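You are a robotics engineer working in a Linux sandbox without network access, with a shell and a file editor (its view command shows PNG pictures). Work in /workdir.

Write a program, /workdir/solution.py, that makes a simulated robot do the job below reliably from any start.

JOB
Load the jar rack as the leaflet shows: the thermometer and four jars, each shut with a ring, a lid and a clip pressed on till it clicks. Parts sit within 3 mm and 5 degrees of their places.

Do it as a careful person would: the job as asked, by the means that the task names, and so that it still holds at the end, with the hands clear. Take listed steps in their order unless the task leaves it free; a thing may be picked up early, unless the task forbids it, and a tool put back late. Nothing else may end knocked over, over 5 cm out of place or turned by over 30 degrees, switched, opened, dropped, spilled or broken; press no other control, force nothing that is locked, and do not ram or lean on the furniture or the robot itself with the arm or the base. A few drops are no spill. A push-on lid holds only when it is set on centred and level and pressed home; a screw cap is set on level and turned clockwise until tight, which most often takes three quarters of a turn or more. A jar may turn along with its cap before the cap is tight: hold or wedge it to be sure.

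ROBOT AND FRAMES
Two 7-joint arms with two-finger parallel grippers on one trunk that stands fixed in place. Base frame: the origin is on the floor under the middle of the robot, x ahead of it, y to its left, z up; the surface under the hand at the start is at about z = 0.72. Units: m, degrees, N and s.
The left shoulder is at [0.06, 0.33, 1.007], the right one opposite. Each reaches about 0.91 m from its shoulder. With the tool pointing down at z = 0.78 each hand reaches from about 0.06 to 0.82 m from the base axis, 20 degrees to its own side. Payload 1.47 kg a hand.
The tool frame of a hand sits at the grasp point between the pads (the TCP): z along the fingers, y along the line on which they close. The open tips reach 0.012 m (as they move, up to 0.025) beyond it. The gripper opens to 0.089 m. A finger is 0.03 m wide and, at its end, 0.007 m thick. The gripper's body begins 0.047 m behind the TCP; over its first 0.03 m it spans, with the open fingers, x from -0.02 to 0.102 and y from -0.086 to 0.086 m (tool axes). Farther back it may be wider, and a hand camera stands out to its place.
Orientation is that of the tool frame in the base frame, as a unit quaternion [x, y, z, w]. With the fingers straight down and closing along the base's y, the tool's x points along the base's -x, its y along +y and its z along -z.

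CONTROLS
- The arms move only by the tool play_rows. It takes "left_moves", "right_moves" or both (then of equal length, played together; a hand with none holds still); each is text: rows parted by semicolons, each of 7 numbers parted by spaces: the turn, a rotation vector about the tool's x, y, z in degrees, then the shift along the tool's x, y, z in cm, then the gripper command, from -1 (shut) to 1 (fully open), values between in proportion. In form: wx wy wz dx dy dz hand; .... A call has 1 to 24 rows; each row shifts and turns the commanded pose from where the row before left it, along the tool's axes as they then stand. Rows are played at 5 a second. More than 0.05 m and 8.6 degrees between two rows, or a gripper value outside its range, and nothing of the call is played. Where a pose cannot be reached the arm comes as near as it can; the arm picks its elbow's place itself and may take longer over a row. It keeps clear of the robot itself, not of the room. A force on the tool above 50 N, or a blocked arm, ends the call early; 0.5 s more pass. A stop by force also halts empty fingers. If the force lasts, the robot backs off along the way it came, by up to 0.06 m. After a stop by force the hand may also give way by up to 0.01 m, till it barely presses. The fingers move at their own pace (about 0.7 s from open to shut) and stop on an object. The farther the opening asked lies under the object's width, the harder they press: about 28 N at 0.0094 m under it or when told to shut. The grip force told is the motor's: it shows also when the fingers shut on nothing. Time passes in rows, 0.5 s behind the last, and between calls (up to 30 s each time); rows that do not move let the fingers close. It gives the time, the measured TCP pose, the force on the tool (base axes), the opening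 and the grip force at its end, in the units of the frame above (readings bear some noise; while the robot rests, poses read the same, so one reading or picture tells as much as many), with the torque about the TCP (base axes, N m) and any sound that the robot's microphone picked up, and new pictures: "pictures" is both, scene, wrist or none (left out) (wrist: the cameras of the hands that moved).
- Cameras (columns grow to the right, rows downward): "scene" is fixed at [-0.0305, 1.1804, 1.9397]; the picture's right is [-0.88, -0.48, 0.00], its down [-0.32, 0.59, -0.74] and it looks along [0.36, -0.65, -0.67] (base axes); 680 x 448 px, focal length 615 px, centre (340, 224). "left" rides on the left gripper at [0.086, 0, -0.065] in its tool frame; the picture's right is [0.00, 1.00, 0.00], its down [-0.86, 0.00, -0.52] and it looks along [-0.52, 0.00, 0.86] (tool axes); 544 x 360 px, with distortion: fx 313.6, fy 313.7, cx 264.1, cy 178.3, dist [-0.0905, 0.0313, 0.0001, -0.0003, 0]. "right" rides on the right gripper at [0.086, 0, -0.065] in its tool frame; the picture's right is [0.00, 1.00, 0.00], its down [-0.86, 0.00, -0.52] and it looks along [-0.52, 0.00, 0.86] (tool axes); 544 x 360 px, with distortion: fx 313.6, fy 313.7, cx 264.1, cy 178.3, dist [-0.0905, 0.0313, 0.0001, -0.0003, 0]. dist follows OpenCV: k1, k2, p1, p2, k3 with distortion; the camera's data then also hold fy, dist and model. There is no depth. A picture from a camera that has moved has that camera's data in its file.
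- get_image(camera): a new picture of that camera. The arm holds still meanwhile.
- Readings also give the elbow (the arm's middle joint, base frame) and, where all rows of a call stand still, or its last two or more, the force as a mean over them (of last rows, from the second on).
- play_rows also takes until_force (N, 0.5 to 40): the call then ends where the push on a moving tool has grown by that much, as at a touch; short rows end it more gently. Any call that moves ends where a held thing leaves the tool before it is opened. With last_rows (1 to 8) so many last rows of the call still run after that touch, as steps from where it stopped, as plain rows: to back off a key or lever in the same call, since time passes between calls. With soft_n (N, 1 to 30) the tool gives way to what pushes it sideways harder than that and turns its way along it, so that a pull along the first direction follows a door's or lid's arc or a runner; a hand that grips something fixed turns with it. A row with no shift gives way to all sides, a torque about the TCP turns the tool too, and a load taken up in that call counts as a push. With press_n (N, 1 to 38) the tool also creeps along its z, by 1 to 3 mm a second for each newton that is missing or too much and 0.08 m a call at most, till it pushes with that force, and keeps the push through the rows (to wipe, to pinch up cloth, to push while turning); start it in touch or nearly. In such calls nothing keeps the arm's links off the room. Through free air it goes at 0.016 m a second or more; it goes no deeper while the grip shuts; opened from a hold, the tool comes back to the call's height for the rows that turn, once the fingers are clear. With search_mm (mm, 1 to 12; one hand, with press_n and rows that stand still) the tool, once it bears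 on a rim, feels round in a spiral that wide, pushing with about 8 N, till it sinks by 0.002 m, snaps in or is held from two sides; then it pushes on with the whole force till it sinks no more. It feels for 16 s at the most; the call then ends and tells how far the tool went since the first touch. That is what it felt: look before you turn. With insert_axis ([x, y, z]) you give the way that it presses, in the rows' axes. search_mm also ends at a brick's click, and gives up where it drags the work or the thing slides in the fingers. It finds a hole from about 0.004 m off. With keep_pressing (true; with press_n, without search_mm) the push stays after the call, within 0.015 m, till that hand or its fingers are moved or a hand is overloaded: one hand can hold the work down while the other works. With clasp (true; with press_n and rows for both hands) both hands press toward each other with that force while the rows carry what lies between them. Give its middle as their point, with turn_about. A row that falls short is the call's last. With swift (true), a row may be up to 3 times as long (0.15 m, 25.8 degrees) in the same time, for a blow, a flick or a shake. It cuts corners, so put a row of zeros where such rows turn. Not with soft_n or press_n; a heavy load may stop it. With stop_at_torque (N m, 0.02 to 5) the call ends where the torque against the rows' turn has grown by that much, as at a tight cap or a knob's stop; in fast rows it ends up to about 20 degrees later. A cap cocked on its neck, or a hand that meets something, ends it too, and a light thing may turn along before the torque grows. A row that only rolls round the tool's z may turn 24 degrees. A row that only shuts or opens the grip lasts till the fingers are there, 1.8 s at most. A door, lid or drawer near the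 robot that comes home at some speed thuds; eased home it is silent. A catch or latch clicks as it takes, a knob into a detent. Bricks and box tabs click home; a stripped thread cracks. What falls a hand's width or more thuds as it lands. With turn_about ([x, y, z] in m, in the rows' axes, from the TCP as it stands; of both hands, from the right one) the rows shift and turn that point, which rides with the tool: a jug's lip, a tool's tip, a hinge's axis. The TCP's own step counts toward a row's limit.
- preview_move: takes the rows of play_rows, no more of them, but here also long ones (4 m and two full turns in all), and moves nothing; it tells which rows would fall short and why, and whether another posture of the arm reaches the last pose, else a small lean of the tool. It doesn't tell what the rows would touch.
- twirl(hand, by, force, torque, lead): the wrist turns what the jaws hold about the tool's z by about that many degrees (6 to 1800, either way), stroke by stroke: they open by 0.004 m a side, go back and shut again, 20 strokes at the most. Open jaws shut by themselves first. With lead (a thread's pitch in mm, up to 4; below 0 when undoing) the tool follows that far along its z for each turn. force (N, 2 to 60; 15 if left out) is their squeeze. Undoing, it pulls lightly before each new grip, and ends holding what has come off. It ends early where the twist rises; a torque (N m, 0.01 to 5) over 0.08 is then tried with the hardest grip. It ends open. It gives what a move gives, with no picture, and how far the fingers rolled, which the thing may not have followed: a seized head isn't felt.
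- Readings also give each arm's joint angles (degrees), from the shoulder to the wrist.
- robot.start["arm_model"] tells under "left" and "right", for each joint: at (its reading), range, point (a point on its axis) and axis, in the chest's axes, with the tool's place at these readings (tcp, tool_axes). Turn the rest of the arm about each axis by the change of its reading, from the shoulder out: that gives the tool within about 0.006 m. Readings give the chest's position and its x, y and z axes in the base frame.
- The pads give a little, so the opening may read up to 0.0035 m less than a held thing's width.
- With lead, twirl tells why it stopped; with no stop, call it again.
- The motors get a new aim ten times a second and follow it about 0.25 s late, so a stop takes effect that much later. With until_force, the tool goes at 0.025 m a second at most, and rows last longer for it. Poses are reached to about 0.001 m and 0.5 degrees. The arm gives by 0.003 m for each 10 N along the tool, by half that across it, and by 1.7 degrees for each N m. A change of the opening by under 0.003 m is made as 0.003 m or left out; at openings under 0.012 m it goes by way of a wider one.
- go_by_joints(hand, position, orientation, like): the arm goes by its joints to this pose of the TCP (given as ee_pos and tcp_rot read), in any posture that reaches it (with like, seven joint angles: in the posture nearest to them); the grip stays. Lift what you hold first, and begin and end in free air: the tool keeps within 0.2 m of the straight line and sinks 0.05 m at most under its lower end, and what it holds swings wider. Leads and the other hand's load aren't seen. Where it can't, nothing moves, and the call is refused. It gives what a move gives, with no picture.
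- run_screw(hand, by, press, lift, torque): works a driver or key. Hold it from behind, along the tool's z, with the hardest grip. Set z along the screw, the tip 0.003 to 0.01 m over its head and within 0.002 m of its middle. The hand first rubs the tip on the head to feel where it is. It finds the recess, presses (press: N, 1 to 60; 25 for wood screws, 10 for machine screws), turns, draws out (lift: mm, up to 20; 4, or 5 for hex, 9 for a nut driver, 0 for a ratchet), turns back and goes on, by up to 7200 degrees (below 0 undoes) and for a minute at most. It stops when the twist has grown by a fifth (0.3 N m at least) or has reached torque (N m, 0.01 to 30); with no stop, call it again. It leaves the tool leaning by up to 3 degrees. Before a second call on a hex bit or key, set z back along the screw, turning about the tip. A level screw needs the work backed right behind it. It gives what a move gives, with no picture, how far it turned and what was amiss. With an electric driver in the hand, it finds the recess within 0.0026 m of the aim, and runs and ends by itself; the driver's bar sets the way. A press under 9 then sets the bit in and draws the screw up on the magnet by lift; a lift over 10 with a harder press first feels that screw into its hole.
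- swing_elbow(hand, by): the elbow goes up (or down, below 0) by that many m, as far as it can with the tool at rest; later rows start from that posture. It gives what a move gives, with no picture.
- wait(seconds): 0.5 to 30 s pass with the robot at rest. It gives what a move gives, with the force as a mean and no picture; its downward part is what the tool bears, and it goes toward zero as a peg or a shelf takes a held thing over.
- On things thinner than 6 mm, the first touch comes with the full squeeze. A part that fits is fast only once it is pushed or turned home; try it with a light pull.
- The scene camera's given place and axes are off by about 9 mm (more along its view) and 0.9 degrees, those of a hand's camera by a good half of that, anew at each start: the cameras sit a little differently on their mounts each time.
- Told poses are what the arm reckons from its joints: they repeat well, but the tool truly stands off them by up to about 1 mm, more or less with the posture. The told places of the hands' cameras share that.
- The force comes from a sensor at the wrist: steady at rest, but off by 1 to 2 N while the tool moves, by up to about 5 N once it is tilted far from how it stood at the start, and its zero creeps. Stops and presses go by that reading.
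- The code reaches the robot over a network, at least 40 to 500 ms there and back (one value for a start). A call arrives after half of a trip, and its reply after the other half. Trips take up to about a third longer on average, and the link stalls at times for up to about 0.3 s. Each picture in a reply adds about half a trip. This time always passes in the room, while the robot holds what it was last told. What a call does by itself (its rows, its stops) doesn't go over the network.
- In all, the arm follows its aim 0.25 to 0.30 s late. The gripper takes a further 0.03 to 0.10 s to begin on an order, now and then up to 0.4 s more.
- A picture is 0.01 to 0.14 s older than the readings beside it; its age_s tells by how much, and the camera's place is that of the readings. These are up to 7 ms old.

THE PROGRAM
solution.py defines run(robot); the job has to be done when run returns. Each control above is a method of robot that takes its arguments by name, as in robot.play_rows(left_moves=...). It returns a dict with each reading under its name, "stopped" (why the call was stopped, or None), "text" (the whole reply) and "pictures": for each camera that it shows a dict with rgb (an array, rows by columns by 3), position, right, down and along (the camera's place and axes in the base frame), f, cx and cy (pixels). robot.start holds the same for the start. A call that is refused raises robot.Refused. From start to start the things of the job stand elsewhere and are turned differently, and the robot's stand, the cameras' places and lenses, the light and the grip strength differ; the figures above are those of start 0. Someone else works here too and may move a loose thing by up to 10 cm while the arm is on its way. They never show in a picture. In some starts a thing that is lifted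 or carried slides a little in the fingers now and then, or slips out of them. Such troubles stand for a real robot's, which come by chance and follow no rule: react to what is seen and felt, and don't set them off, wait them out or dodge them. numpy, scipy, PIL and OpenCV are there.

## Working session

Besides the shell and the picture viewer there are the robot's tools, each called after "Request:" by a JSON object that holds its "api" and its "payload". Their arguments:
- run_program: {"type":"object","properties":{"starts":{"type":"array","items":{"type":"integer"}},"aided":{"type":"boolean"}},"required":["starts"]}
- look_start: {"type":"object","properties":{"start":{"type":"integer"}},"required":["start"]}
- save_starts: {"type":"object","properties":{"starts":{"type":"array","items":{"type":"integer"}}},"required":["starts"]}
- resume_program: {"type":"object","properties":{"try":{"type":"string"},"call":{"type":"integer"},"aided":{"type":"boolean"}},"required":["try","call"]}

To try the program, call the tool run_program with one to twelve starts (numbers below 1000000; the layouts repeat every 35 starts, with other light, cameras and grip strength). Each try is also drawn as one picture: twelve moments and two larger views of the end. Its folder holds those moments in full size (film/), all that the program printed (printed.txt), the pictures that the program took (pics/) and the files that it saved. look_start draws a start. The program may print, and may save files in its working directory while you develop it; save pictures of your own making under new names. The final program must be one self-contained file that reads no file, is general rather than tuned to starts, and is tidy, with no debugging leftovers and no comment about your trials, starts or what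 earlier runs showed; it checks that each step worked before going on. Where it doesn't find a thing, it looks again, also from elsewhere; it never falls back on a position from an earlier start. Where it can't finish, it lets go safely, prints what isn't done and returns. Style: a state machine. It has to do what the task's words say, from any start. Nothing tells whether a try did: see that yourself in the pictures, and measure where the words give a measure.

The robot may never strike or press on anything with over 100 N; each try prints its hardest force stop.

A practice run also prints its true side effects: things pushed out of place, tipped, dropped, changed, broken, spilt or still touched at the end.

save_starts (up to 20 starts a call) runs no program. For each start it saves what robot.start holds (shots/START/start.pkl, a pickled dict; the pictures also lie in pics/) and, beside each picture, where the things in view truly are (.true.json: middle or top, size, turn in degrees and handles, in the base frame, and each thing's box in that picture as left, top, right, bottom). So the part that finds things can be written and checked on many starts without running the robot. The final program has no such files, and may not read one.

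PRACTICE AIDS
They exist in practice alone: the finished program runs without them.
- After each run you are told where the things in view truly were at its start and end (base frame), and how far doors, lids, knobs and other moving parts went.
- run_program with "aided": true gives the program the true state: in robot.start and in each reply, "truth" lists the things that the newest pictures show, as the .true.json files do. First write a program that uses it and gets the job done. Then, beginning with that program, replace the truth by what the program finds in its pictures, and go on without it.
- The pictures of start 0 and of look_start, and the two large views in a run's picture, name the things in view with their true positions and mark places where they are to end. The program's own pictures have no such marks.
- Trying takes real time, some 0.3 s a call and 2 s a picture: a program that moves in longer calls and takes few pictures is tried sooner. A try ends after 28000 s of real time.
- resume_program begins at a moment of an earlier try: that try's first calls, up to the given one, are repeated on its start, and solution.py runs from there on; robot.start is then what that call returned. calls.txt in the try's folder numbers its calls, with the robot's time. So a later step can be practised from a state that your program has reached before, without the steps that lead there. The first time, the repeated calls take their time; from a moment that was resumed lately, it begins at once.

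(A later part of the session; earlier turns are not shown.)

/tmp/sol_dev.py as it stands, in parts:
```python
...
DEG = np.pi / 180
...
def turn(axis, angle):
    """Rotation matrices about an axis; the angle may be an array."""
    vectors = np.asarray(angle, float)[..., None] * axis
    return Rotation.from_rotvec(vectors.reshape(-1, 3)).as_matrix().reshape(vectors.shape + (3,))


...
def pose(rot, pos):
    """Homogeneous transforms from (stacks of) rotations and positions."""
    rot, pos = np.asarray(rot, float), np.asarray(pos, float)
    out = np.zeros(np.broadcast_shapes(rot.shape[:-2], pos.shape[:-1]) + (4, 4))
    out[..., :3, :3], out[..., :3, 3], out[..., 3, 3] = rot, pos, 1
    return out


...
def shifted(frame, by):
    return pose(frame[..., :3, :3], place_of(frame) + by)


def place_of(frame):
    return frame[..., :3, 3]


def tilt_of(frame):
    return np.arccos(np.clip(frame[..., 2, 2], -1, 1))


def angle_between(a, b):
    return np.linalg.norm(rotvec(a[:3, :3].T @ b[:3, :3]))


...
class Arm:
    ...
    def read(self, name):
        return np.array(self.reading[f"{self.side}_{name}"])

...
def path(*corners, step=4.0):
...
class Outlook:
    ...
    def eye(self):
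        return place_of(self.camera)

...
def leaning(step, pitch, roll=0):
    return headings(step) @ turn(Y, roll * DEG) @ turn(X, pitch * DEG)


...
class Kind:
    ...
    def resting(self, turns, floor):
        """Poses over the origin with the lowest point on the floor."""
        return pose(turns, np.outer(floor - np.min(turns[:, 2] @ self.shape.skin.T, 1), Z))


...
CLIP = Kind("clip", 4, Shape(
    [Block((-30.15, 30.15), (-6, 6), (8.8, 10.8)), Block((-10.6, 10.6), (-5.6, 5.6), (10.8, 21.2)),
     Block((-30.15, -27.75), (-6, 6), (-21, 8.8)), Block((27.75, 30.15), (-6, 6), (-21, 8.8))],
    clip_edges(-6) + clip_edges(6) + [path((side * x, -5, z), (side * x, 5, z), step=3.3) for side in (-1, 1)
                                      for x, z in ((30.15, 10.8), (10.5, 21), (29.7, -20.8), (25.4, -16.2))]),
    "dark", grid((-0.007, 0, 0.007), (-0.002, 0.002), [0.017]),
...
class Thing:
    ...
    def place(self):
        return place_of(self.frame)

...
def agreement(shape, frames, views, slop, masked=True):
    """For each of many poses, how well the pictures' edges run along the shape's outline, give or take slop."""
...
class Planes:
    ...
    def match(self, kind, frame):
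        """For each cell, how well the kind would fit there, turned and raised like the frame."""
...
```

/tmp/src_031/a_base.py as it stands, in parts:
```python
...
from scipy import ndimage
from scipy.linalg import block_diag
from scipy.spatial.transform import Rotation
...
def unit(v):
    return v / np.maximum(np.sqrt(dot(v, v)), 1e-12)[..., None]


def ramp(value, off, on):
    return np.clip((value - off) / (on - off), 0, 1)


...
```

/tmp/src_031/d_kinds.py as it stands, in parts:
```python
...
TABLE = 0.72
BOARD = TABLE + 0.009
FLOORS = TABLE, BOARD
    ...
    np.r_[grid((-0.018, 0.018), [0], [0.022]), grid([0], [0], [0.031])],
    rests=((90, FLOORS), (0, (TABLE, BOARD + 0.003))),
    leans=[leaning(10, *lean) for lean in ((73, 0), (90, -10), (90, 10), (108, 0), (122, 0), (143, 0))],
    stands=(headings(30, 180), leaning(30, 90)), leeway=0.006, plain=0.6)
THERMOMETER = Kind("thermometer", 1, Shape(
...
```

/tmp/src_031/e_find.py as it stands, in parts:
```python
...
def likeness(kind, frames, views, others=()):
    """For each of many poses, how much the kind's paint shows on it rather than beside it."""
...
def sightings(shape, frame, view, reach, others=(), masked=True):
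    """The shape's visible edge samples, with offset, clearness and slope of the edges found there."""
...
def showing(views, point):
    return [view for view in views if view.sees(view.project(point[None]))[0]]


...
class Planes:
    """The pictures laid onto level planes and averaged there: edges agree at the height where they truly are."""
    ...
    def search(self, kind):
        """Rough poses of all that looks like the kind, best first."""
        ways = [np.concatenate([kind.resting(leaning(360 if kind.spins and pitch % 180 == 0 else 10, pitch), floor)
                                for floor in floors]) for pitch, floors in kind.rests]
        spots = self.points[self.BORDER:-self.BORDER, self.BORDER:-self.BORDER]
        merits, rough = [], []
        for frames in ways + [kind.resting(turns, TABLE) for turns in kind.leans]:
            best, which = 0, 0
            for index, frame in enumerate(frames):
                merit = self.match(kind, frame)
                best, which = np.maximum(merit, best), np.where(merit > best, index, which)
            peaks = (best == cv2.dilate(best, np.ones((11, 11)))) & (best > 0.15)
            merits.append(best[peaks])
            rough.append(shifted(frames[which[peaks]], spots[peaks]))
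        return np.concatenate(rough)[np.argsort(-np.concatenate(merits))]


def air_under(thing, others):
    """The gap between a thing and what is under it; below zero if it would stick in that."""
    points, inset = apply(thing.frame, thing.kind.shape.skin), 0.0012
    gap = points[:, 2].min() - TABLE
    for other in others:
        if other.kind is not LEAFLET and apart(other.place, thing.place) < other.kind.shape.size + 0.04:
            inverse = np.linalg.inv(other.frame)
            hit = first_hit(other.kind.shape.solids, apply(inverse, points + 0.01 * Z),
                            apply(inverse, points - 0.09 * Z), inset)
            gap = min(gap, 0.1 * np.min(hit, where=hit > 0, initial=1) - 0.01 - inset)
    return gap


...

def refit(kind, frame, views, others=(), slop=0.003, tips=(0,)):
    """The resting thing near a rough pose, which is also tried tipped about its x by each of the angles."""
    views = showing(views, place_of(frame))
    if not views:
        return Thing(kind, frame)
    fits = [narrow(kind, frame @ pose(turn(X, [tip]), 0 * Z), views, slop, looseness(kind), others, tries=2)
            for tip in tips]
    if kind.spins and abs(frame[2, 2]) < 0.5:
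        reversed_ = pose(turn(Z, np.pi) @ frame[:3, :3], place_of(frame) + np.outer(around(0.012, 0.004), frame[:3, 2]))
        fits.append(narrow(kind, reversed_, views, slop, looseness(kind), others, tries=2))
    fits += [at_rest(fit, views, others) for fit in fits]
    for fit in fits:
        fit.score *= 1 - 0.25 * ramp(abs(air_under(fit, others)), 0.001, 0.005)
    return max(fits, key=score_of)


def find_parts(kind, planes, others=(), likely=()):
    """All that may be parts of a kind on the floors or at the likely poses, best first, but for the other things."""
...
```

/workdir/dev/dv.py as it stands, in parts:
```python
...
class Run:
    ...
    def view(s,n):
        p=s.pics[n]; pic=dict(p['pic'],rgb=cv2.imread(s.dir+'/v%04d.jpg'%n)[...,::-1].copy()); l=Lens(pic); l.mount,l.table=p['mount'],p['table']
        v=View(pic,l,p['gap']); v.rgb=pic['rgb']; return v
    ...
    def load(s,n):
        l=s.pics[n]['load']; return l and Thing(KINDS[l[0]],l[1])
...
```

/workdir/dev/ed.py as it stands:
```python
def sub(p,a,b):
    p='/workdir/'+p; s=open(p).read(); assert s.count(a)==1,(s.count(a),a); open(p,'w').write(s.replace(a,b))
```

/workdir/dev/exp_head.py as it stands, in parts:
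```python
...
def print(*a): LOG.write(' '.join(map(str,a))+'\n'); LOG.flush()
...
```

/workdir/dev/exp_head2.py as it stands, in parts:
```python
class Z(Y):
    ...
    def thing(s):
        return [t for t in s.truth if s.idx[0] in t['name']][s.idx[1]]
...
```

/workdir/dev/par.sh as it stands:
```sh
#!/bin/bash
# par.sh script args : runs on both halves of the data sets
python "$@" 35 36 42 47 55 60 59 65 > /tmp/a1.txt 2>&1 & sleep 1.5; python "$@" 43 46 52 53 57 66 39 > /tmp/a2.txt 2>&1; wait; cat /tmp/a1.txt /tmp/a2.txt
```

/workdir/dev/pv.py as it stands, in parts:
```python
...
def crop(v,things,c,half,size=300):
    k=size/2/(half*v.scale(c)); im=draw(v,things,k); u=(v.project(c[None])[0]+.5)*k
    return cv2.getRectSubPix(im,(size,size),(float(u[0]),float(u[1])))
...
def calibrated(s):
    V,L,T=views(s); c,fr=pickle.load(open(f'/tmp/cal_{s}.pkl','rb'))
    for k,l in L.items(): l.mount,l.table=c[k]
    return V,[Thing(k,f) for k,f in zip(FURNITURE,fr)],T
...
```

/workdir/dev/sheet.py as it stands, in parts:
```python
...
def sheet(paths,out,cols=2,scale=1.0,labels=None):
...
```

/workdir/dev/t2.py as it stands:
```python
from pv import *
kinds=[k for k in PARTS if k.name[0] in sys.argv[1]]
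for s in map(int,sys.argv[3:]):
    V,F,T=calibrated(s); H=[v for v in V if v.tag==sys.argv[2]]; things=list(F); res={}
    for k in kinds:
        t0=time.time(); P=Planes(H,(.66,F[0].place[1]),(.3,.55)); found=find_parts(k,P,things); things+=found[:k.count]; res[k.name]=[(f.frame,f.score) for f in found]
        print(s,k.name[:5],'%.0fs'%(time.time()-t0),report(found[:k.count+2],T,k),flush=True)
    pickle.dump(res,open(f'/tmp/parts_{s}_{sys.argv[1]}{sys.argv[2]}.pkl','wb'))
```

```bash
cd /workdir; python - <<'E'
import sys; sys.path.insert(0,'dev')
from ed import sub
sub('src/a_base.py','from scipy.linalg import block_diag','from scipy.linalg import block_diag, eigh')
sub('src/e_find.py','''def refit(kind, frame''','''def evenness(thing, views, others):
    """How evenly edges of all directions bear a fit out; a shadow's border only bears out those along it."""
    seen = [sightings(thing.kind.shape, thing.frame, view, 2, others) for view in views]
    _, offsets, clear, slope = map(np.concatenate, zip(*seen))
    support = clear * np.exp(-(offsets / (0.7 + 0.0003 * np.linalg.norm(slope, axis=1))) ** 2)
    normals = np.r_[unit(slope), np.sqrt(0.03 * len(slope) + 0.1) * np.eye(3)]
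    weights = np.r_[len(support) * support / (support.sum() + 1e-6), 1, 1, 1]
    return eigh((normals.T * weights) @ normals, normals.T @ normals, eigvals_only=True)[0]


def refit(kind, frame''')
sub('src/e_find.py','''        fit.score *= 1 - 0.25 * ramp(abs(air_under(fit, others)), 0.001, 0.005)
''','''        fit.score *= 1 - 0.25 * ramp(abs(air_under(fit, others)), 0.001, 0.005)
        if not kind.spins:
            fit.score *= 1 - 0.6 * ramp(evenness(fit, views, others), 0.68, 0.35)
''')
sub('src/d_kinds.py','rests=((90, FLOORS), (0, (TABLE, BOARD + 0.003))),','rests=((90, FLOORS), (0, (TABLE, BOARD + 0.003)), (180, FLOORS)),')
E
cat dev/dv.py | head -80; dev/lg 031_start79 0 60 "look|narrow" | grep -i "clip"; dev/lg 031_start79 431 470 "play_rows|F \[" | head -40
```

```text
# load a run's pictures
import sys,os,time,pickle,glob; sys.path.insert(0,'/workdir/dev')
from pv import *
KINDS={k.name:k for k in FURNITURE+PARTS}
class Run:
    def __init__(s,name):
        s.dir=glob.glob('/workdir/runs/%s*'%name)[0]; d=pickle.load(open(s.dir+'/dev.pkl','rb')); s.pics,s.fits=d['pics'],d['fits']
    def view(s,n):
        p=s.pics[n]; pic=dict(p['pic'],rgb=cv2.imread(s.dir+'/v%04d.jpg'%n)[...,::-1].copy()); l=Lens(pic); l.mount,l.table=p['mount'],p['table']
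        v=View(pic,l,p['gap']); v.rgb=pic['rgb']; return v
    def things(s,n): return [Thing(KINDS[k],f) for k,f in s.pics[n]['things']]
    def load(s,n):
        l=s.pics[n]['load']; return l and Thing(KINDS[l[0]],l[1])
    def fitted(s,n): return [Thing(KINDS[k],f,sc) for m,_,k,f,sc in s.fits if m==n]
    def truth(s,n,kind,near):
        return min((t for t in s.pics[n]['truth'] if NAMES[t['name']] is kind),key=lambda t:np.linalg.norm(t['centre']-near))
 find_parts clip 0.55 (748.7 -237.2 735.0) t90.0 y-59.9 ERR [-0.3 -0.2 -0.] t90 y-60.0
 find_parts clip 0.33 (765.2 -316.6 735.0) t90.0 y179.1
 find_parts clip 0.33 (455.5 -313.6 728.1) t94.2 y117.2 ERR [-1.5 -0.6 2.1] t90 y118.0
 #431 look right [-4 35 -4 89 17 60 -39]
 find_parts clip 0.26 (638.4 -338.8 753.1) t3.7 y-0.0
 refit clip 0.30 (634.4 -338.9 752.1) t2.6 y-0.0
 MOVE clip 0.30 (634.4 -338.9 752.1) t2.6 y-0.0 right hold 0 3>0 seat 1 [540.8 21.3 811.] t0 held [-0. 0. 35.9]
GRASP #431
 #433 look right [11 25 -13 103 6 50 -4]
 clip 0.25 (626.7 -339.5 752.1) t2.6 y179.9
 TROUBLE the clip is not where it was
RECOVER #433
INSPECT #433
 #435 look right [9 33 -12 84 7 63 -5]
 #437 look right [19 18 -7 112 -19 43 -46]
 find_parts clip 0.31 (761.4 -199.9 743.1) t5.7 y93.3
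 find_parts clip 0.25 (771.6 -187.4 728.0) t87.0 y-90.8
INSPECT #437
 #439 look right [14 44 0 77 -6 47 -50]
 #441 look right [1 41 2 87 32 39 -10]
 find_parts clip 0.26 (756.7 -192.8 729.5) t15.2 y89.6
 refit clip 0.24 (756.5 -191.0 728.3) t15.6 y90.4
INSPECT #441
 #443 look right [2 44 3 83 31 38 -9]
 #445 look right [15 48 -1 73 -6 47 -49]
SURVEY #445
 #448 look left [-5 -44 9 152 12 25 -4]
 #450 look left [-10 8 14 94 -2 53 5]
 #452 look left [6 2 25 107 -26 40 30]
 #455 look right [11 -44 -14 151 1 26 -3]
 #457 look right [17 10 -23 92 17 55 -9]
 #459 look right [31 -3 -6 115 -13 31 18]
 rack 0.42 (580.5 66.5 720.0) t0.0 y91.6 ERR [-0.5 -0.5 -31.] t0 y-179.0
 jar b 0.59 (630.0 334.3 720.0) t0.0 y0.1
 lid b 0.64 (621.1 -210.8 720.0) t0.0 y-0.1
 leafl 0.78 (788.4 58.5 720.0) t0.0 y0.8
SORT_OUT #459
 find_parts clip 0.35 (643.3 -359.4 735.0) t90.0 y14.0
 find_parts clip 0.29 (618.2 -347.3 735.0) t90.0 y-67.8
 find_parts therm 0.45 (700.6 244.9 798.0) t0.0 ERR [-0.4 0.9 -0.] t0 y-90.0
INSPECT #459
 #461 look right [11 32 -17 95 10 53 20]
 #463 look right [16 31 -11 100 -16 49 -24]
```

```bash
cd /workdir; sed -n 1,60p dev/pv.py; time dev/par.sh dev/t2.py c high
```

```text
# perception test helpers
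import sys,os,time; sys.path.insert(0,'/workdir/dev')
os.environ['OPENBLAS_NUM_THREADS']='1'
from off import *; build(['a_base.py','b_arm.py','c_view.py','d_kinds.py','e_find.py']+[p for p in ('f_plan.py',) if os.path.exists('/workdir/src/'+p)]); from sol_dev import *
from data import load; from sheet import sheet
np.set_printoptions(precision=1,suppress=True,linewidth=170); cv2.setNumThreads(1)
ALL=(35,36,42,47,55,60,59,65,43,46,52,53,57,66,39)
NAMES={'jar rack':RACK,'cherry jar':JAR,'rubber sealing ring':RING,'glass jar lid':LID,'preserving thermometer':THERMOMETER,'spring clip':CLIP}
def views(s):
    d=load(s); L={v['side']:Lens(v['pic']) for v in d['views']}; V=[]
    for v in d['views']:
        w=View(v['pic'],L[v['side']],v['gap']); w.rgb=v['pic']['rgb']; w.tag=v['tag']; w.side=v['side']; V.append(w)
    return V,L,d['truth']
def draw(v,things,k=2,box=None):
    im=cv2.resize((255*(v.rgb[...,::-1]/255.)**.8).astype(np.uint8),None,fx=k,fy=k,interpolation=cv2.INTER_CUBIC)
    for t in things:
        P,T,sh=t.kind.shape.outline(t.frame,v.eye)
        for p in (v.project(P[sh])+.5)*k-.5:
            if np.abs(p).max()<5000: cv2.circle(im,tuple((p*16).round().astype(int)),14,(0,255,0),-1,cv2.LINE_AA,4)
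        p=(v.project(t.place[None])[0]*k)
        if np.abs(p).max()<5000: cv2.putText(im,'%.2f'%t.score,tuple(p.astype(int)),0,.45,(255,0,255),1)
    return im
def crop(v,things,c,half,size=300):
    k=size/2/(half*v.scale(c)); im=draw(v,things,k); u=(v.project(c[None])[0]+.5)*k
    return cv2.getRectSubPix(im,(size,size),(float(u[0]),float(u[1])))
def rmout():
    if os.path.exists('/workdir/out/a.png'): os.remove('/workdir/out/a.png')
def calibrated(s):
    V,L,T=views(s); c,fr=pickle.load(open(f'/tmp/cal_{s}.pkl','rb'))
    for k,l in L.items(): l.mount,l.table=c[k]
    return V,[Thing(k,f) for k,f in zip(FURNITURE,fr)],T
def report(found,T,kind):
    tr=[t for t in T if NAMES[t['name']] is kind]; out=[]; used=set()
    for f in found:
        d=[np.linalg.norm(f.place-t['centre']) for t in tr]; i=int(np.argmin(d))
        if d[i]<.025: used.add(i); out.append('%.2f/%.1f/%d'%(f.score,d[i]*1000,round(tilt_of(f.frame)/DEG-tr[i]['tilt'])))
        else: out.append('%.2f@%d,%d,%d,t%d'%(f.score,*(f.place*1000),tilt_of(f.frame)/DEG))
    return ' '.join(out+['MISS%s t%d'%(tr[i]['centre'],tr[i]['tilt']) for i in range(len(tr)) if i not in used])
35 clip 12s 0.52/0.5/0 0.43@512,-410,732,t82 0.38/2.1/-7
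36 clip 12s 0.47/1.1/0 0.47@573,-350,735,t90 0.47@651,-208,735,t90 0.31/2.4/36 0.27@807,329,726,t89
42 clip 11s 0.54/1.0/0 0.52/1.5/1 0.49@605,295,753,t0 0.47@653,295,752,t0
47 clip 10s 0.36@517,-423,725,t90 0.31/5.6/15 0.29/0.6/0 0.26@811,268,744,t9
55 clip 12s 0.49@720,-327,735,t89 0.42/3.5/0 0.40/2.4/0 0.37@739,-236,735,t90
60 clip 11s 0.47/1.3/0 0.39@745,-181,735,t89 0.38@756,-103,734,t91 0.38/1.6/-6 0.28@802,471,752,t16 0.24@684,551,753,t0
59 clip 11s 0.54@557,324,734,t90 0.49@657,211,734,t90 0.48/2.5/0 0.27/21.6/59
65 clip 11s 0.45@626,359,734,t90 0.45/0.6/0 0.43@559,167,734,t90 0.41/2.3/0
43 clip 12s 0.50/4.8/0 0.44@576,-346,735,t90 0.27@808,333,741,t0 MISS[0.764, -0.158, 0.741] t145
46 clip 12s 0.48/0.4/0 0.45/0.5/0 0.32@574,-291,734,t89
52 clip 12s 0.41/1.2/4 0.40@697,-244,751,t2 0.38/1.5/0 0.34@788,-184,734,t90
53 clip 11s 0.52@739,-278,735,t89 0.50/1.1/0 0.48@754,-372,734,t89 0.39/1.4/-15
57 clip 11s 0.42/2.7/0 0.41@718,-233,734,t90 0.31@767,-314,728,t87 0.25/4.2/8
66 clip 12s 0.40@756,-268,735,t89 0.36/2.2/0 0.34/1.5/0 0.26@808,442,741,t179 0.25@745,-192,733,t78
39 clip 11s 0.42/2.6/7 0.40/2.6/-2 0.34@719,-441,733,t110 0.31@758,-259,735,t81
real	1m33.197s
user	2m54.612s
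sys	0m0.872s
```

```bash
cd /workdir; cat > dev/t11.py <<'E'
from dv import *
import re, sol_dev
for s in sys.argv[1:]:
    r=Run('031_start'+s); log=open(r.dir+'/log.txt').read()
    src=np.array([[float(x) for x in m] for m in re.findall(r'MOVE clip 0\.[4-9]\d \((\S+) (\S+) (\S+)\)',log)]).reshape(-1,3)/1000
    ns=sorted(r.pics); end=int(re.search(r'SORT_OUT #(\d+)',log).group(1))
    H=[r.view(n) for n in ns if n<=end and r.pics[n]['gap']>.08 and place_of(r.view(n).camera)[2]>1.17]
    last=ns[ns.index(end)+1]
    for v in H:
        side=[n for n in ns if n>end and r.pics[n]['pic']['cx']==v.lens.centre[0]] or [n for n in ns if n<=end and r.pics[n]['pic']['cx']==v.lens.centre[0]][-1:]
        v.lens.mount,v.lens.table=r.pics[side[0]]['mount'],r.pics[side[0]]['table']
    things=r.things(last); P=Planes(H,(.62,0.05),(.33,.6))
    found=find_parts(CLIP,P,things)
    print(s,len(H),' '.join('%s%.2f/e%.2f/l%.1f%s'%('T' if len(src) and np.linalg.norm(src-f.place,axis=1).min()<.02 else '',f.score,evenness(f,showing(H,f.place),things),likeness(CLIP,f.frame[None],H,things)[0],'' if len(src) and np.linalg.norm(src-f.place,axis=1).min()<.02 else '@%d,%d,t%d'%(*(1000*f.place[:2]),tilt_of(f.frame)/DEG)) for f in found),flush=True)
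E
cat > dev/par2.sh <<'E'
#!/bin/bash
cd /workdir/dev; python "$@" 42 46 52 65 66 69 > /tmp/a1.txt 2>&1 & sleep 1.5; python "$@" 72 73 75 76 79 80 > /tmp/a2.txt 2>&1; wait; cat /tmp/a1.txt /tmp/a2.txt
E
chmod +x dev/par2.sh; sed -i 's/fit.score \*= 1 - 0.6 \* ramp(evenness/fit.score *= 1 - 0.0 * ramp(evenness/' src/e_find.py; dev/par2.sh t11.py;  sed -i 's/fit.score \*= 1 - 0.0 \* ramp(evenness/fit.score *= 1 - 0.6 * ramp(evenness/' src/e_find.py
```

```text
42 6 T0.40/e0.70/l0.5 T0.38/e0.83/l0.6 T0.27/e0.90/l0.6
46 6 0.38/e0.34/l0.4@870,480,t162 T0.31/e0.57/l0.9 T0.30/e0.74/l0.9 0.30/e0.55/l0.3@865,450,t171
52 12 0.30/e0.38/l0.4@865,416,t8 T0.24/e0.79/l0.6
65 6 0.43/e0.95/l0.5@631,363,t90 0.34/e0.48/l0.5@559,166,t90 0.26/e0.84/l0.7@774,211,t89 0.24/e0.83/l0.6@602,250,t89 0.24/e0.55/l0.5@613,-547,t89 0.24/e0.91/l0.4@661,355,t89
66 6 T0.36/e0.83/l0.8 T0.29/e0.74/l0.7 0.26/e0.58/l0.3@801,471,t15
69 12 T0.35/e0.77/l0.6 T0.31/e0.79/l0.6
72 6 T0.40/e0.77/l0.6 T0.38/e0.79/l0.4 T0.27/e0.79/l0.4
73 6 T0.31/e0.81/l0.6 0.26/e0.56/l0.4@537,-366,t10 T0.26/e0.68/l0.4
75 6 T0.46/e0.92/l0.4 T0.42/e0.88/l0.9 T0.40/e0.80/l0.7 T0.38/e0.85/l0.7
76 6 T0.35/e0.83/l0.8 T0.34/e0.82/l0.6 T0.32/e0.87/l0.5 T0.31/e0.83/l0.5
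79 6 T0.42/e0.84/l0.4 T0.39/e0.80/l0.6 T0.36/e0.80/l0.4
80 6 0.42/e0.84/l0.8@550,-206,t90 0.30/e0.90/l0.3@686,-306,t112 0.29/e0.73/l0.7@802,-285,t90 0.27/e0.76/l0.5@810,-161,t92
```

```bash
cd /workdir; sed -i 's/leeway=0.006, plain=0.6)/leeway=0.006, plain=0.75)/' src/d_kinds.py; dev/r <<'E'
out=[]
for d in sorted(glob.glob('runs/02[15]_*')+glob.glob('runs/03*')):
    try: r=Run(d[5:])
    except Exception: continue
    ns=sorted(r.pics)
    for m,name,k,f,sc in r.fits:
        if name=='refit' and k=='clip' and sc<.5:
            i=ns.index(m); V=showing([r.view(ns[i-1]),r.view(m)],place_of(f))
            if not V: continue
            others=[t for t in r.things(m)]
            t=refit(CLIP,f,V,others)
            out.append((t.score,sc,evenness(t,V,others),likeness(CLIP,t.frame[None],V,others)[0],d[5:],m,np.round(1000*t.place),round(tilt_of(t.frame)/DEG)))
out.sort(key=lambda o:o[0])
for o in out: print('%.2f was %.2f ev %.2f like %.2f'%o[:4],*o[4:])
r=Run('031_start69'); things=[t for t in r.things(366) if t.kind is not CLIP]
for ns in ([362,368],[370,372],[431]):
    V=[r.view(n) for n in ns]; c=np.array([.773,-.165,.741])
    print([(round(t.score,2),np.round(1000*t.place),round(tilt_of(t.frame)/DEG)) for t in find_parts(CLIP,Planes(V,c,(.03,.03)),things)])
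E
```

```text
0.09 was 0.24 ev 0.19 like 0.14 031_start79 441 [ 756. -185.  725.] 16
0.11 was 0.25 ev 0.37 like 0.21 031_start69 518 [ 756. -157.  737.] 16
0.12 was 0.33 ev 0.14 like 0.36 025_start43 324 [775. 314. 732.] 75
0.12 was 0.29 ev 0.24 like 0.44 031_start69 312 [806. 138. 741.] 0
0.13 was 0.34 ev 0.28 like 0.76 031_start69 576 [ 744. -201.  733.] 102
0.16 was 0.37 ev 0.24 like 0.37 031_start69 629 [796. 148. 726.] 84
0.16 was 0.39 ev 0.23 like 0.36 031_start69 497 [796. 147. 727.] 84
0.16 was 0.42 ev 0.23 like 0.36 031_start69 647 [797. 146. 731.] 84
0.16 was 0.35 ev 0.47 like 0.53 031_start69 446 [ 771. -184.  740.] 9
0.20 was 0.30 ev 0.53 like 0.33 031_start79 431 [ 636. -339.  753.] 0
0.22 was 0.26 ev 0.60 like 0.45 025_start43 335 [ 497. -315.  736.] 119
0.25 was 0.39 ev 0.50 like 0.69 031_start69 372 [ 745. -218.  736.] 104
0.25 was 0.32 ev 0.48 like 0.19 031_start69 604 [538. -52. 729.] 15
0.33 was 0.30 ev 0.81 like 0.48 031_start73 266 [ 656. -411.  735.] 90
0.33 was 0.34 ev 0.70 like 0.42 031_start69 526 [ 769. -162.  744.] 5
0.37 was 0.35 ev 0.87 like 0.49 031_start80 200 [ 684. -314.  737.] 120
0.37 was 0.36 ev 0.72 like 0.36 031_start69 462 [ 770. -163.  741.] 0
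0.41 was 0.36 ev 0.91 like -0.03 025_start47 323 [ 486. -320.  733.] 109
0.41 was 0.35 ev 0.95 like 0.03 031_start79 463 [ 644. -359.  729.] 100
0.42 was 0.43 ev 0.82 like 0.47 021_start59 273 [766. 363. 735.] 90
0.44 was 0.46 ev 0.91 like 0.66 021_start47 140 [ 598. -346.  752.] 2
0.45 was 0.42 ev 0.84 like -0.08 031_start79 258 [ 457. -314.  726.] 90
0.45 was 0.37 ev 0.93 like -0.11 025_start43 430 [ 395. -264.  726.] 90
0.46 was 0.47 ev 0.95 like 0.57 031_start76 481 [592.  22. 808.] 1
0.47 was 0.47 ev 0.91 like 0.86 031_start65 521 [769. 206. 735.] 90
0.48 was 0.39 ev 0.93 like 0.01 021_start47 136 [ 486. -320.  733.] 109
0.50 was 0.43 ev 0.96 like -0.04 025_start43 315 [ 481. -289.  731.] 91
0.53 was 0.44 ev 0.91 like 0.09 031_start76 294 [ 520. -349.  733.] 111
0.57 was 0.45 ev 0.90 like 0.13 025_start36 291 [ 488. -269.  732.] 90
0.58 was 0.50 ev 0.89 like 0.21 025_start47 430 [ 486. -320.  733.] 107
[(np.float64(0.28), array([ 771., -152.,  741.]), 0), (np.float64(0.27), array([ 793., -136.,  731.]), 92)]
[(np.float64(0.25), array([ 787., -170.,  741.]), 180)]
[(np.float64(0.28), array([ 790., -193.,  759.]), 15)]
```

```bash
cd /workdir; dev/r <<'E'
r=Run('031_start69'); things=[t for t in r.things(366) if t.kind is not CLIP]; f=pickle.load(open('/tmp/updown.pkl','rb'))
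ims=[]
for ns in ([362,368],[370,372],[431]):
    V=[r.view(n) for n in ns]; c=np.array([.773,-.165,.741])
    t=refit(CLIP,f,V,things); print(ns,round(t.score,2),1000*t.place,tilt_of(t.frame)/DEG,evenness(t,V,things))
    P=Planes(V,c,(.03,.03)); R=P.search(CLIP)
    print([(np.round(1000*place_of(x)).tolist(),round(tilt_of(x)/DEG),round(np.arctan2(x[1,0],x[0,0])/DEG)) for x in R[:14]])
    print('true merit',P.match(CLIP,pose(f[:3,:3],(0,0,f[2,3]))).max(), 'best',[round(float(P.match(CLIP,pose(x[:3,:3],(0,0,x[2,3]))).max()),2) for x in R[:3]])
    ims+=[crop(v,[],c,.05,300) for v in V]
sheet(ims,'out/a.png',5)
E
```

```text
[362, 368] 0.62 [ 772.9 -165.2  741.2] 179.99994627327874 0.643852872457435
[([771.0, -155.0, 741.0], 0, -100), ([795.0, -135.0, 731.0], 90, -100), ([797.0, -189.0, 736.0], 122, -100), ([767.0, -191.0, 740.0], 143, -110), ([801.0, -169.0, 731.0], 90, -100), ([797.0, -191.0, 731.0], 90, -90), ([751.0, -195.0, 741.0], 0, 70), ([743.0, -193.0, 726.0], 90, 100), ([799.0, -169.0, 731.0], 90, -110), ([773.0, -179.0, 726.0], 90, -110), ([793.0, -137.0, 731.0], 90, -100), ([801.0, -165.0, 726.0], 90, -100), ([757.0, -175.0, 741.0], 180, -110), ([799.0, -191.0, 731.0], 90, -100)]
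true merit 0.28812113 best [0.39, 0.39, 0.38]
[370, 372] 0.53 [ 772.3 -165.2  741.2] 179.99992826268866 0.6783108761399181
[([801.0, -169.0, 726.0], 90, -100), ([799.0, -175.0, 731.0], 90, -90), ([799.0, -169.0, 732.0], 73, -90), ([801.0, -173.0, 731.0], 90, -90), ([803.0, -161.0, 731.0], 90, -90), ([799.0, -167.0, 732.0], 108, -100), ([787.0, -167.0, 741.0], 0, 80), ([799.0, -163.0, 736.0], 122, -90), ([785.0, -171.0, 741.0], 180, -100), ([773.0, -167.0, 726.0], 90, 80), ([767.0, -161.0, 753.0], 0, 70), ([781.0, -163.0, 740.0], 143, 80), ([793.0, -163.0, 740.0], 143, -100), ([749.0, -153.0, 740.0], 143, 100)]
true merit 0.39674145 best [0.54, 0.46, 0.45]
[431] 0.37 [ 772.3 -164.8  741.2] 179.99995270987927 0.978066829963359
[([801.0, -169.0, 726.0], 90, -100), ([801.0, -171.0, 731.0], 90, -90), ([801.0, -171.0, 731.0], 90, -90), ([801.0, -171.0, 732.0], 73, -90), ([797.0, -173.0, 736.0], 122, -100), ([775.0, -159.0, 735.0], 90, 90), ([787.0, -179.0, 741.0], 180, -100), ([781.0, -169.0, 740.0], 143, 80), ([797.0, -173.0, 732.0], 108, -100), ([799.0, -187.0, 732.0], 73, -90), ([791.0, -173.0, 741.0], 0, -100), ([775.0, -155.0, 732.0], 73, 80), ([743.0, -143.0, 726.0], 90, 80), ([791.0, -193.0, 753.0], 0, 90)]
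true merit 0.37549347 best [0.5, 0.49, 0.48]
```

View /workdir/out/a.png

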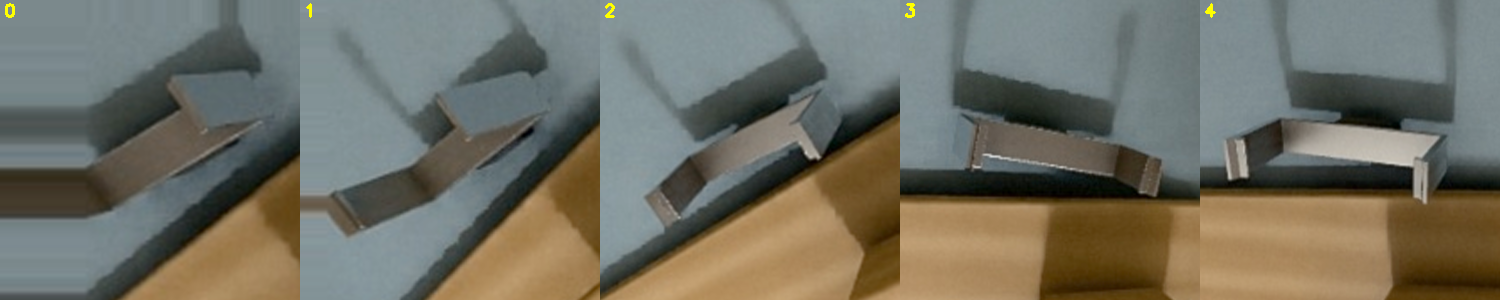

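```bash
cd /workdir; cat > dev/t12.py <<'E'
from dv import *
import re
def cands(P,kind,win):
    ways = [np.concatenate([kind.resting(leaning(10, pitch), floor) for floor in floors]) for pitch, floors in kind.rests]
    spots = P.points[P.BORDER:-P.BORDER, P.BORDER:-P.BORDER]; out={w:([],[]) for w in win}
    for frames in ways + [kind.resting(turns, TABLE) for turns in kind.leans]:
        best, which = 0, 0
        for index, frame in enumerate(frames):
            merit = P.match(kind, frame); best, which = np.maximum(merit, best), np.where(merit > best, index, which)
        for w in win:
            peaks = (best == cv2.dilate(best, np.ones((w, w)))) & (best > 0.15)
            out[w][0].append(best[peaks]); out[w][1].append(shifted(frames[which[peaks]], spots[peaks]))
    return {w:(np.concatenate(a),np.concatenate(b)) for w,(a,b) in out.items()}
def rank(R,f):
    for i,x in enumerate(R):
        if np.linalg.norm(place_of(x-f))<.006 and min(angle_between(x,f),angle_between(x@pose(turn(Z,np.pi),0*Z),f))<26*DEG: 
            # distinct places before it
            return i
    return -1
for s in sys.argv[1:]:
    r=Run('031_start'+s); ns=sorted(r.pics); cases=[]
    for m,name,k,f,sc in r.fits:
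        if name=='refit' and k=='clip' and sc>.43 and f[2,3]<.78 and not any(np.linalg.norm(place_of(f-g))<.02 for _,g in cases):
            i=ns.index(m); cases.append(([ns[i-1],m],f))
    if s=='69': cases+=[(n,pickle.load(open('/tmp/updown.pkl','rb'))) for n in ([362,368],[370,372])]
    for n,f in cases:
        V=[r.view(x) for x in n]; P=Planes(V,place_of(f),(.08,.08)); C=cands(P,CLIP,(11,5)); res=[]
        for w,(m,R) in C.items():
            o=np.argsort(-m)[:1500]; m,R=m[o],R[o]; t0=time.time(); a=agreement(CLIP.shape,R,V,.002); l=likeness(CLIP,R,V)
            res.append('w%d n%d %.1fs: %d > %d / %d / %d'%(w,len(m),time.time()-t0,rank(R,f),rank(R[np.argsort(-a)],f),rank(R[np.argsort(-a-m)],f),rank(R[np.argsort(-a-.5*m-.1*l)],f)))
        print(s,n,'t%d'%(tilt_of(f)/DEG),' | '.join(res),flush=True)
E
dev/par2.sh t12.py
```

```text
42 [246, 248] t90 w11 n196 0.0s: 0 > 0 / 0 / 0 | w5 n587 0.0s: 0 > 0 / 0 / 0
42 [250, 252] t0 w11 n276 0.0s: 0 > 0 / 0 / 0 | w5 n689 0.0s: 0 > 0 / 0 / 0
42 [254, 256] t72 w11 n164 0.0s: 0 > 0 / 0 / 0 | w5 n420 0.0s: 0 > 0 / 0 / 0
42 [258, 260] t0 w11 n269 0.0s: 0 > 0 / 0 / 0 | w5 n691 0.0s: 0 > 0 / 0 / 0
46 [321, 323] t89 w11 n111 0.0s: 0 > 0 / 0 / 0 | w5 n351 0.0s: 0 > 0 / 0 / 0
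46 [327, 329] t89 w11 n210 0.0s: 0 > 0 / 0 / 0 | w5 n569 0.0s: 0 > 0 / 0 / 0
46 [382, 384] t124 w11 n206 0.0s: 18 > 3 / 7 / 15 | w5 n548 0.0s: 23 > 3 / 10 / 22
46 [394, 396] t90 w11 n212 0.0s: 0 > 0 / 0 / 0 | w5 n610 0.0s: 0 > 0 / 0 / 0
52 [321, 323] t0 w11 n228 0.0s: 0 > 0 / 0 / 0 | w5 n601 0.0s: 0 > 0 / 0 / 0
52 [325, 327] t90 w11 n200 0.0s: 0 > 0 / 0 / 0 | w5 n530 0.0s: 0 > 0 / 0 / 0
52 [329, 331] t90 w11 n210 0.0s: 3 > 0 / 0 / 0 | w5 n566 0.0s: 3 > 0 / 0 / 0
52 [333, 335] t0 w11 n274 0.0s: 0 > 0 / 0 / 0 | w5 n715 0.0s: 0 > 0 / 0 / 0
52 [398, 400] t89 w11 n201 0.0s: 0 > 0 / 0 / 0 | w5 n525 0.0s: 0 > 0 / 0 / 0
65 [337, 339] t89 w11 n244 0.0s: 5 > 2 / 6 / 4 | w5 n657 0.0s: 5 > 2 / 6 / 4
65 [341, 343] t90 w11 n230 0.0s: 0 > 0 / 0 / 0 | w5 n703 0.0s: 0 > 0 / 0 / 0
65 [345, 347] t89 w11 n251 0.0s: 0 > 0 / 0 / 0 | w5 n724 0.0s: 0 > 0 / 0 / 0
65 [349, 351] t90 w11 n195 0.0s: 0 > 0 / 0 / 0 | w5 n565 0.0s: 0 > 0 / 0 / 0
66 [325, 327] t89 w11 n192 0.0s: 0 > 0 / 0 / 0 | w5 n543 0.0s: 0 > 0 / 0 / 0
66 [329, 331] t90 w11 n105 0.0s: 0 > 0 / 0 / 0 | w5 n347 0.0s: 0 > 0 / 0 / 0
66 [333, 335] t89 w11 n207 0.0s: 2 > 0 / 0 / 0 | w5 n605 0.0s: 2 > 0 / 0 / 0
66 [337, 339] t89 w11 n222 0.0s: 0 > 0 / 0 / 0 | w5 n635 0.0s: 0 > 0 / 0 / 0
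69 [160, 162] t4 w11 n230 0.0s: 0 > 0 / 0 / 0 | w5 n645 0.0s: 0 > 0 / 0 / 0
69 [164, 166] t90 w11 n169 0.0s: 0 > 0 / 0 / 0 | w5 n431 0.0s: 0 > 0 / 0 / 0
69 [169, 171] t81 w11 n235 0.0s: 0 > 0 / 0 / 0 | w5 n660 0.0s: 0 > 0 / 0 / 0
69 [362, 368] t179 w11 n203 0.0s: -1 > -1 / -1 / -1 | w5 n553 0.0s: 200 > 18 / 45 / 56
69 [370, 372] t179 w11 n167 0.0s: -1 > -1 / -1 / -1 | w5 n506 0.0s: 94 > 0 / 2 / 3
72 [260, 262] t90 w11 n203 0.0s: 0 > 0 / 0 / 0 | w5 n498 0.0s: 0 > 0 / 0 / 0
72 [264, 266] t90 w11 n222 0.0s: 0 > 0 / 0 / 0 | w5 n641 0.0s: 0 > 0 / 0 / 0
72 [268, 270] t104 w11 n191 0.0s: 0 > 0 / 0 / 0 | w5 n540 0.0s: 0 > 0 / 0 / 0
72 [346, 348] t0 w11 n94 0.0s: 0 > 0 / 0 / 0 | w5 n233 0.0s: 0 > 0 / 0 / 0
72 [421, 423] t100 w11 n230 0.0s: 3 > 0 / 0 / 0 | w5 n631 0.0s: 3 > 0 / 0 / 0
73 [252, 254] t90 w11 n180 0.0s: 0 > 0 / 0 / 0 | w5 n486 0.0s: 0 > 0 / 0 / 0
73 [256, 258] t1 w11 n209 0.0s: 0 > 0 / 0 / 0 | w5 n554 0.0s: 0 > 0 / 0 / 0
73 [260, 262] t90 w11 n111 0.0s: 1 > 0 / 1 / 0 | w5 n355 0.0s: 1 > 0 / 1 / 0
73 [374, 376] t103 w11 n256 0.0s: 5 > 0 / 0 / 0 | w5 n693 0.0s: 5 > 0 / 0 / 0
75 [326, 328] t88 w11 n135 0.0s: 0 > 0 / 1 / 1 | w5 n415 0.0s: 0 > 0 / 1 / 1
75 [330, 332] t90 w11 n231 0.0s: 0 > 0 / 0 / 0 | w5 n534 0.0s: 0 > 0 / 0 / 0
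75 [334, 336] t90 w11 n216 0.0s: 0 > 0 / 0 / 0 | w5 n567 0.0s: 0 > 0 / 0 / 0
75 [338, 340] t78 w11 n151 0.0s: 0 > 0 / 0 / 0 | w5 n394 0.0s: 0 > 0 / 0 / 0
76 [279, 281] t0 w11 n231 0.0s: 0 > 1 / 0 / 0 | w5 n637 0.0s: 0 > 1 / 0 / 0
76 [284, 286] t90 w11 n157 0.0s: 0 > 0 / 0 / 0 | w5 n436 0.0s: 0 > 0 / 0 / 0
76 [288, 290] t91 w11 n124 0.0s: 0 > 0 / 0 / 0 | w5 n470 0.0s: 0 > 0 / 0 / 0
76 [292, 294] t108 w11 n252 0.0s: 4 > 0 / 1 / 0 | w5 n754 0.0s: 5 > 0 / 1 / 0
79 [248, 250] t89 w11 n177 0.0s: 0 > 0 / 0 / 0 | w5 n562 0.0s: 0 > 0 / 0 / 0
79 [252, 254] t91 w11 n163 0.0s: 2 > 2 / 2 / 4 | w5 n484 0.0s: 2 > 2 / 2 / 4
80 [186, 188] t89 w11 n191 0.0s: 0 > 0 / 0 / 0 | w5 n548 0.0s: 0 > 0 / 0 / 0
80 [190, 192] t89 w11 n208 0.0s: 2 > 0 / 0 / 0 | w5 n591 0.0s: 2 > 0 / 0 / 0
80 [194, 196] t90 w11 n171 0.0s: 0 > 0 / 0 / 0 | w5 n488 0.0s: 0 > 0 / 0 / 0
```

```bash
cd /workdir; dev/par.sh dev/t2.py jrlt high > /tmp/before.txt; python - <<'E'
import sys; sys.path.insert(0,'dev')
from ed import sub
sub('src/e_find.py','''            peaks = (best == cv2.dilate(best, np.ones((11, 11)))) & (best > 0.15)
            merits.append(best[peaks])
            rough.append(shifted(frames[which[peaks]], spots[peaks]))
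        return np.concatenate(rough)[np.argsort(-np.concatenate(merits))]
''','''            peaks = (best == cv2.dilate(best, np.ones((11, 11) if kind.spins else (5, 5)))) & (best > 0.15)
            merits.append(best[peaks])
            rough.append(shifted(frames[which[peaks]], spots[peaks]))
        rough = np.concatenate(rough)[np.argsort(-np.concatenate(merits))[:5000]]
        if kind.spins or not len(rough):
            return rough
        return rough[np.argsort(-agreement(kind.shape, rough, self.views, 0.002))]
''')
E
cut -c1-150 /tmp/before.txt | grep -i "miss"; dev/par2.sh t11.py; time dev/par.sh dev/t2.py c high
```

```text
66 therm 5s MISS[0.692, 0.24, 0.798] t0
42 6 T0.27/e0.90/l0.6 T0.25/e0.70/l0.6
46 6 T0.30/e0.74/l0.9 0.25/e0.55/l0.3@865,450,t171 T0.25/e0.58/l0.9
52 12 T0.24/e0.80/l0.6
65 6 0.43/e0.95/l0.5@631,363,t90 0.42/e0.75/l0.0@395,-281,t179 0.26/e0.84/l0.7@774,211,t89 0.26/e0.87/l0.8@602,248,t110
66 6 T0.36/e0.83/l0.8
69 12 T0.35/e0.77/l0.6 0.33/e0.64/l0.1@772,-168,t179 T0.31/e0.79/l0.6
72 6 T0.40/e0.77/l0.6 T0.39/e0.82/l0.4 T0.27/e0.79/l0.4
73 6 T0.31/e0.81/l0.6 T0.26/e0.65/l0.4
75 6 T0.46/e0.92/l0.4 T0.42/e0.88/l0.9 T0.40/e0.80/l0.7 T0.38/e0.85/l0.7
76 6 T0.33/e0.88/l0.5 T0.31/e0.83/l0.5
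79 6 0.40/e0.94/l0.2@650,-352,t90 T0.39/e0.80/l0.6 T0.31/e0.83/l0.4
80 6 0.42/e0.84/l0.8@550,-206,t90 0.35/e0.83/l0.4@686,-306,t90 0.27/e0.76/l0.5@810,-161,t92
35 clip 12s 0.52/0.5/0 0.44@512,-410,732,t80 0.44/1.4/-1 0.44@750,-205,737,t119 0.32@556,-329,736,t88
36 clip 13s 0.47/1.1/0 0.46@651,-208,735,t90 0.46@573,-350,735,t90 0.43/1.3/0
42 clip 12s 0.54/1.0/0 0.49/1.5/0 0.47@653,295,752,t0
47 clip 12s 0.37/5.6/15 0.36@517,-423,725,t90 0.32@745,-338,734,t89 0.26@811,268,744,t9 MISS[0.598, -0.345, 0.753] t0
55 clip 13s 0.49@720,-327,735,t89 0.40/2.4/0 0.39/3.3/0 0.30@739,-235,735,t100
60 clip 13s 0.47/1.3/0 0.39@745,-181,735,t89 0.38@756,-103,733,t90 0.37/1.6/-6
59 clip 12s 0.54@557,324,734,t90 0.49@657,211,734,t90 0.48/2.5/0 0.37/3.3/0
65 clip 12s 0.45@626,359,734,t90 0.45/0.5/0 0.43@559,167,734,t90 0.41/2.3/0 0.34@389,-282,750,t179 0.25@409,-282,740,t6
43 clip 13s 0.52@740,-326,734,t90 0.50/4.8/0 0.50@575,-346,735,t90 0.47/0.7/-1 0.24@803,305,747,t176
46 clip 14s 0.48/0.4/0 0.45/0.5/0 0.41@772,-293,736,t120 0.32@574,-291,734,t89
52 clip 12s 0.41/1.2/4 0.40@697,-244,751,t2 0.38/1.5/0 0.34@788,-184,734,t90 0.24@861,386,747,t171
53 clip 12s 0.52@739,-278,735,t89 0.50/1.1/0 0.48@754,-372,734,t89 0.33/1.8/12
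57 clip 14s 0.42/2.7/0 0.41@718,-233,734,t90 0.31@767,-314,728,t87 0.26/2.8/11
66 clip 13s 0.40@756,-268,735,t89 0.39@745,-192,735,t89 0.36/2.2/0 0.34/1.6/0 0.26@907,285,750,t179
39 clip 13s 0.51@757,-258,733,t108 0.40/2.6/-2 MISS[0.55, -0.395, 0.753] t0
real	1m43.209s
user	3m13.379s
sys	0m0.829s
```

```bash
cd /workdir; dev/r <<'E'
V,F,T=calibrated(65); c=np.array([.39,-.282,.74])
sheet([crop(v,[],c,.08,300) for v in showing(V,c)[:5]],'out/a.png',5)
E
for v in "agreement(kind.shape, rough, self.views, 0.002) + merits" "agreement(kind.shape, rough, self.views, 0.002) + 0.5 * merits + 0.1 * likeness(kind, rough, self.views)"; do python - "$v" <<'E'
import sys,re
p='/workdir/src/e_find.py'; s=open(p).read()
a=s.index('        rough = np.concatenate(rough)[') if '        rough = np.concatenate(rough)[' in s else s.index('        merits, rough = np.concatenate(merits)')
b=s.index('\n\ndef air_under')
s=s[:a]+'''        merits, rough = np.concatenate(merits), np.concatenate(rough)
        if len(rough) and not kind.spins:
            merits = %s
        return rough[np.argsort(-merits)]
'''%sys.argv[1]+s[b:]
open(p,'w').write(s)
E
echo "$v"; dev/par2.sh t11.py | sed -E 's/\/e[0-9.]+\/l-?[0-9.]+//g'; dev/par.sh dev/t2.py c high | sed -E 's/,7[0-9][0-9],t/t/g'; done
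```

```text
agreement(kind.shape, rough, self.views, 0.002) + merits
42 6 T0.40 T0.38 T0.27 T0.25
46 6 T0.30 0.25@865,450,t171 T0.25 T0.24
52 12 T0.24
65 6 0.43@631,363,t90 0.26@774,211,t89 0.25@601,249,t109
66 6 T0.36 T0.29 0.28@805,438,t166 0.24@801,471,t15
69 12 T0.35 0.33@772,-168,t179 T0.31
72 6 T0.40 T0.39 T0.27
73 6 T0.31 T0.26
75 6 T0.46 T0.42 T0.40 T0.38
76 6 T0.35 T0.34 T0.32 T0.31
79 6 T0.42 T0.39 T0.36 0.34@651,-353,t89
80 6 0.42@550,-206,t90 0.32@686,-306,t112 0.29@802,-285,t90 0.27@810,-161,t92
35 clip 13s 0.52/0.5/0 0.44@750,-205t119 0.43@512,-410t82 0.38/2.1/-7
36 clip 13s 0.47/1.1/0 0.47@573,-350t90 0.46@651,-208t90 0.42/1.2/-1
42 clip 13s 0.54/1.0/0 0.52/1.5/1 0.49@605,295t0 0.47@653,295t0
47 clip 12s 0.37/5.6/15 0.36@517,-423t90 0.32@745,-338t89 0.32/0.6/0 0.26@811,268t9
55 clip 13s 0.49@720,-327t89 0.42/3.5/0 0.40/2.4/0 0.37@739,-236t90
60 clip 13s 0.47/1.3/0 0.39@745,-181t89 0.38@756,-103t91 0.38/1.6/-6 0.32@802,471t16 0.25@684,551t0
59 clip 13s 0.54@557,324t90 0.49@657,211t90 0.48/2.5/0 0.37/3.3/0
65 clip 13s 0.45@626,359t90 0.45/0.6/0 0.43@559,167t90 0.41/2.3/0
43 clip 14s 0.50/4.8/0 0.47/0.7/-1 0.44@576,-346t90 0.28@808,333t0 0.24@803,305t176
46 clip 13s 0.48/0.4/0 0.45/0.5/0 0.32@574,-291t89 0.24@861,479t16
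52 clip 13s 0.41/1.2/4 0.40@697,-244t2 0.38/1.5/0 0.34@788,-184t90 0.24@861,386t171
53 clip 12s 0.52@739,-278t89 0.50/1.1/0 0.48@754,-372t89 0.39/1.4/-15
57 clip 12s 0.42/2.7/0 0.41@718,-233t90 0.31@767,-314t87 0.26/2.8/11
66 clip 14s 0.40@756,-268t89 0.39@745,-192t89 0.36/2.2/0 0.34/1.5/0 0.28@808,442t179
39 clip 13s 0.51@757,-258t108 0.42/2.6/7 0.40/2.6/-2 0.34@719,-441t110
agreement(kind.shape, rough, self.views, 0.002) + 0.5 * merits + 0.1 * likeness(kind, rough, self.views)
42 6 T0.40 T0.38 T0.27 T0.25
46 6 T0.30 0.25@865,450,t171 T0.25 T0.24
52 12 T0.24
65 6 0.43@631,363,t90 0.26@774,211,t89 0.25@601,249,t109
66 6 T0.36 T0.29 0.28@805,438,t166
69 12 T0.35 0.33@772,-168,t179 T0.31
72 6 T0.40 T0.39 T0.27
73 6 T0.31 T0.26
75 6 T0.46 T0.42 T0.40 T0.38
76 6 T0.35 T0.34 T0.32 T0.31
79 6 0.40@650,-352,t90 T0.39 T0.36
80 6 0.42@550,-206,t90 0.35@686,-306,t90 0.29@802,-285,t90 0.27@810,-161,t92
35 clip 14s 0.52/0.5/0 0.44@512,-410t80 0.44@750,-205t119 0.38/2.1/-7
36 clip 15s 0.47/1.1/0 0.47@573,-350t90 0.46@651,-208t90 0.42/1.2/-1
42 clip 14s 0.54/1.0/0 0.50/1.3/2 0.49@605,295t0 0.47@653,295t0
47 clip 13s 0.37/5.6/15 0.36@517,-423t90 0.32@745,-338t89 0.26@811,268t9 MISS[0.598, -0.345, 0.753] t0
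55 clip 14s 0.49@720,-327t89 0.42/3.5/0 0.40/2.4/0 0.37@739,-236t90
60 clip 13s 0.47/1.3/0 0.39@745,-181t89 0.38@756,-103t91 0.37/1.6/-6 0.32@802,471t16
59 clip 12s 0.54@557,324t90 0.49@657,211t90 0.48/2.5/0 0.37/3.3/0
65 clip 13s 0.45@626,359t90 0.45/0.6/0 0.43@559,167t90 0.41/2.3/0
43 clip 14s 0.50/4.8/0 0.50@575,-346t90 0.47/0.7/-1 0.28@808,333t0 0.24@803,305t176
46 clip 15s 0.48/0.4/0 0.45/0.5/0 0.41@772,-293t120 0.32@574,-291t89 0.24@861,479t16
52 clip 14s 0.41/1.2/4 0.40@697,-244t2 0.38/1.5/0 0.34@788,-184t90
53 clip 13s 0.52@739,-278t89 0.50/1.1/0 0.48@754,-372t89 0.39/1.4/-15
57 clip 12s 0.42/2.7/0 0.41@718,-233t90 0.31@767,-314t87 0.26/20.5/90 0.26/2.8/11
66 clip 13s 0.40@756,-268t89 0.39@745,-192t89 0.36/2.2/0 0.34/1.5/0 0.28@808,442t179
39 clip 12s 0.51@757,-258t107 0.42/2.6/7 0.40/2.6/-2 0.34@719,-441t113
```

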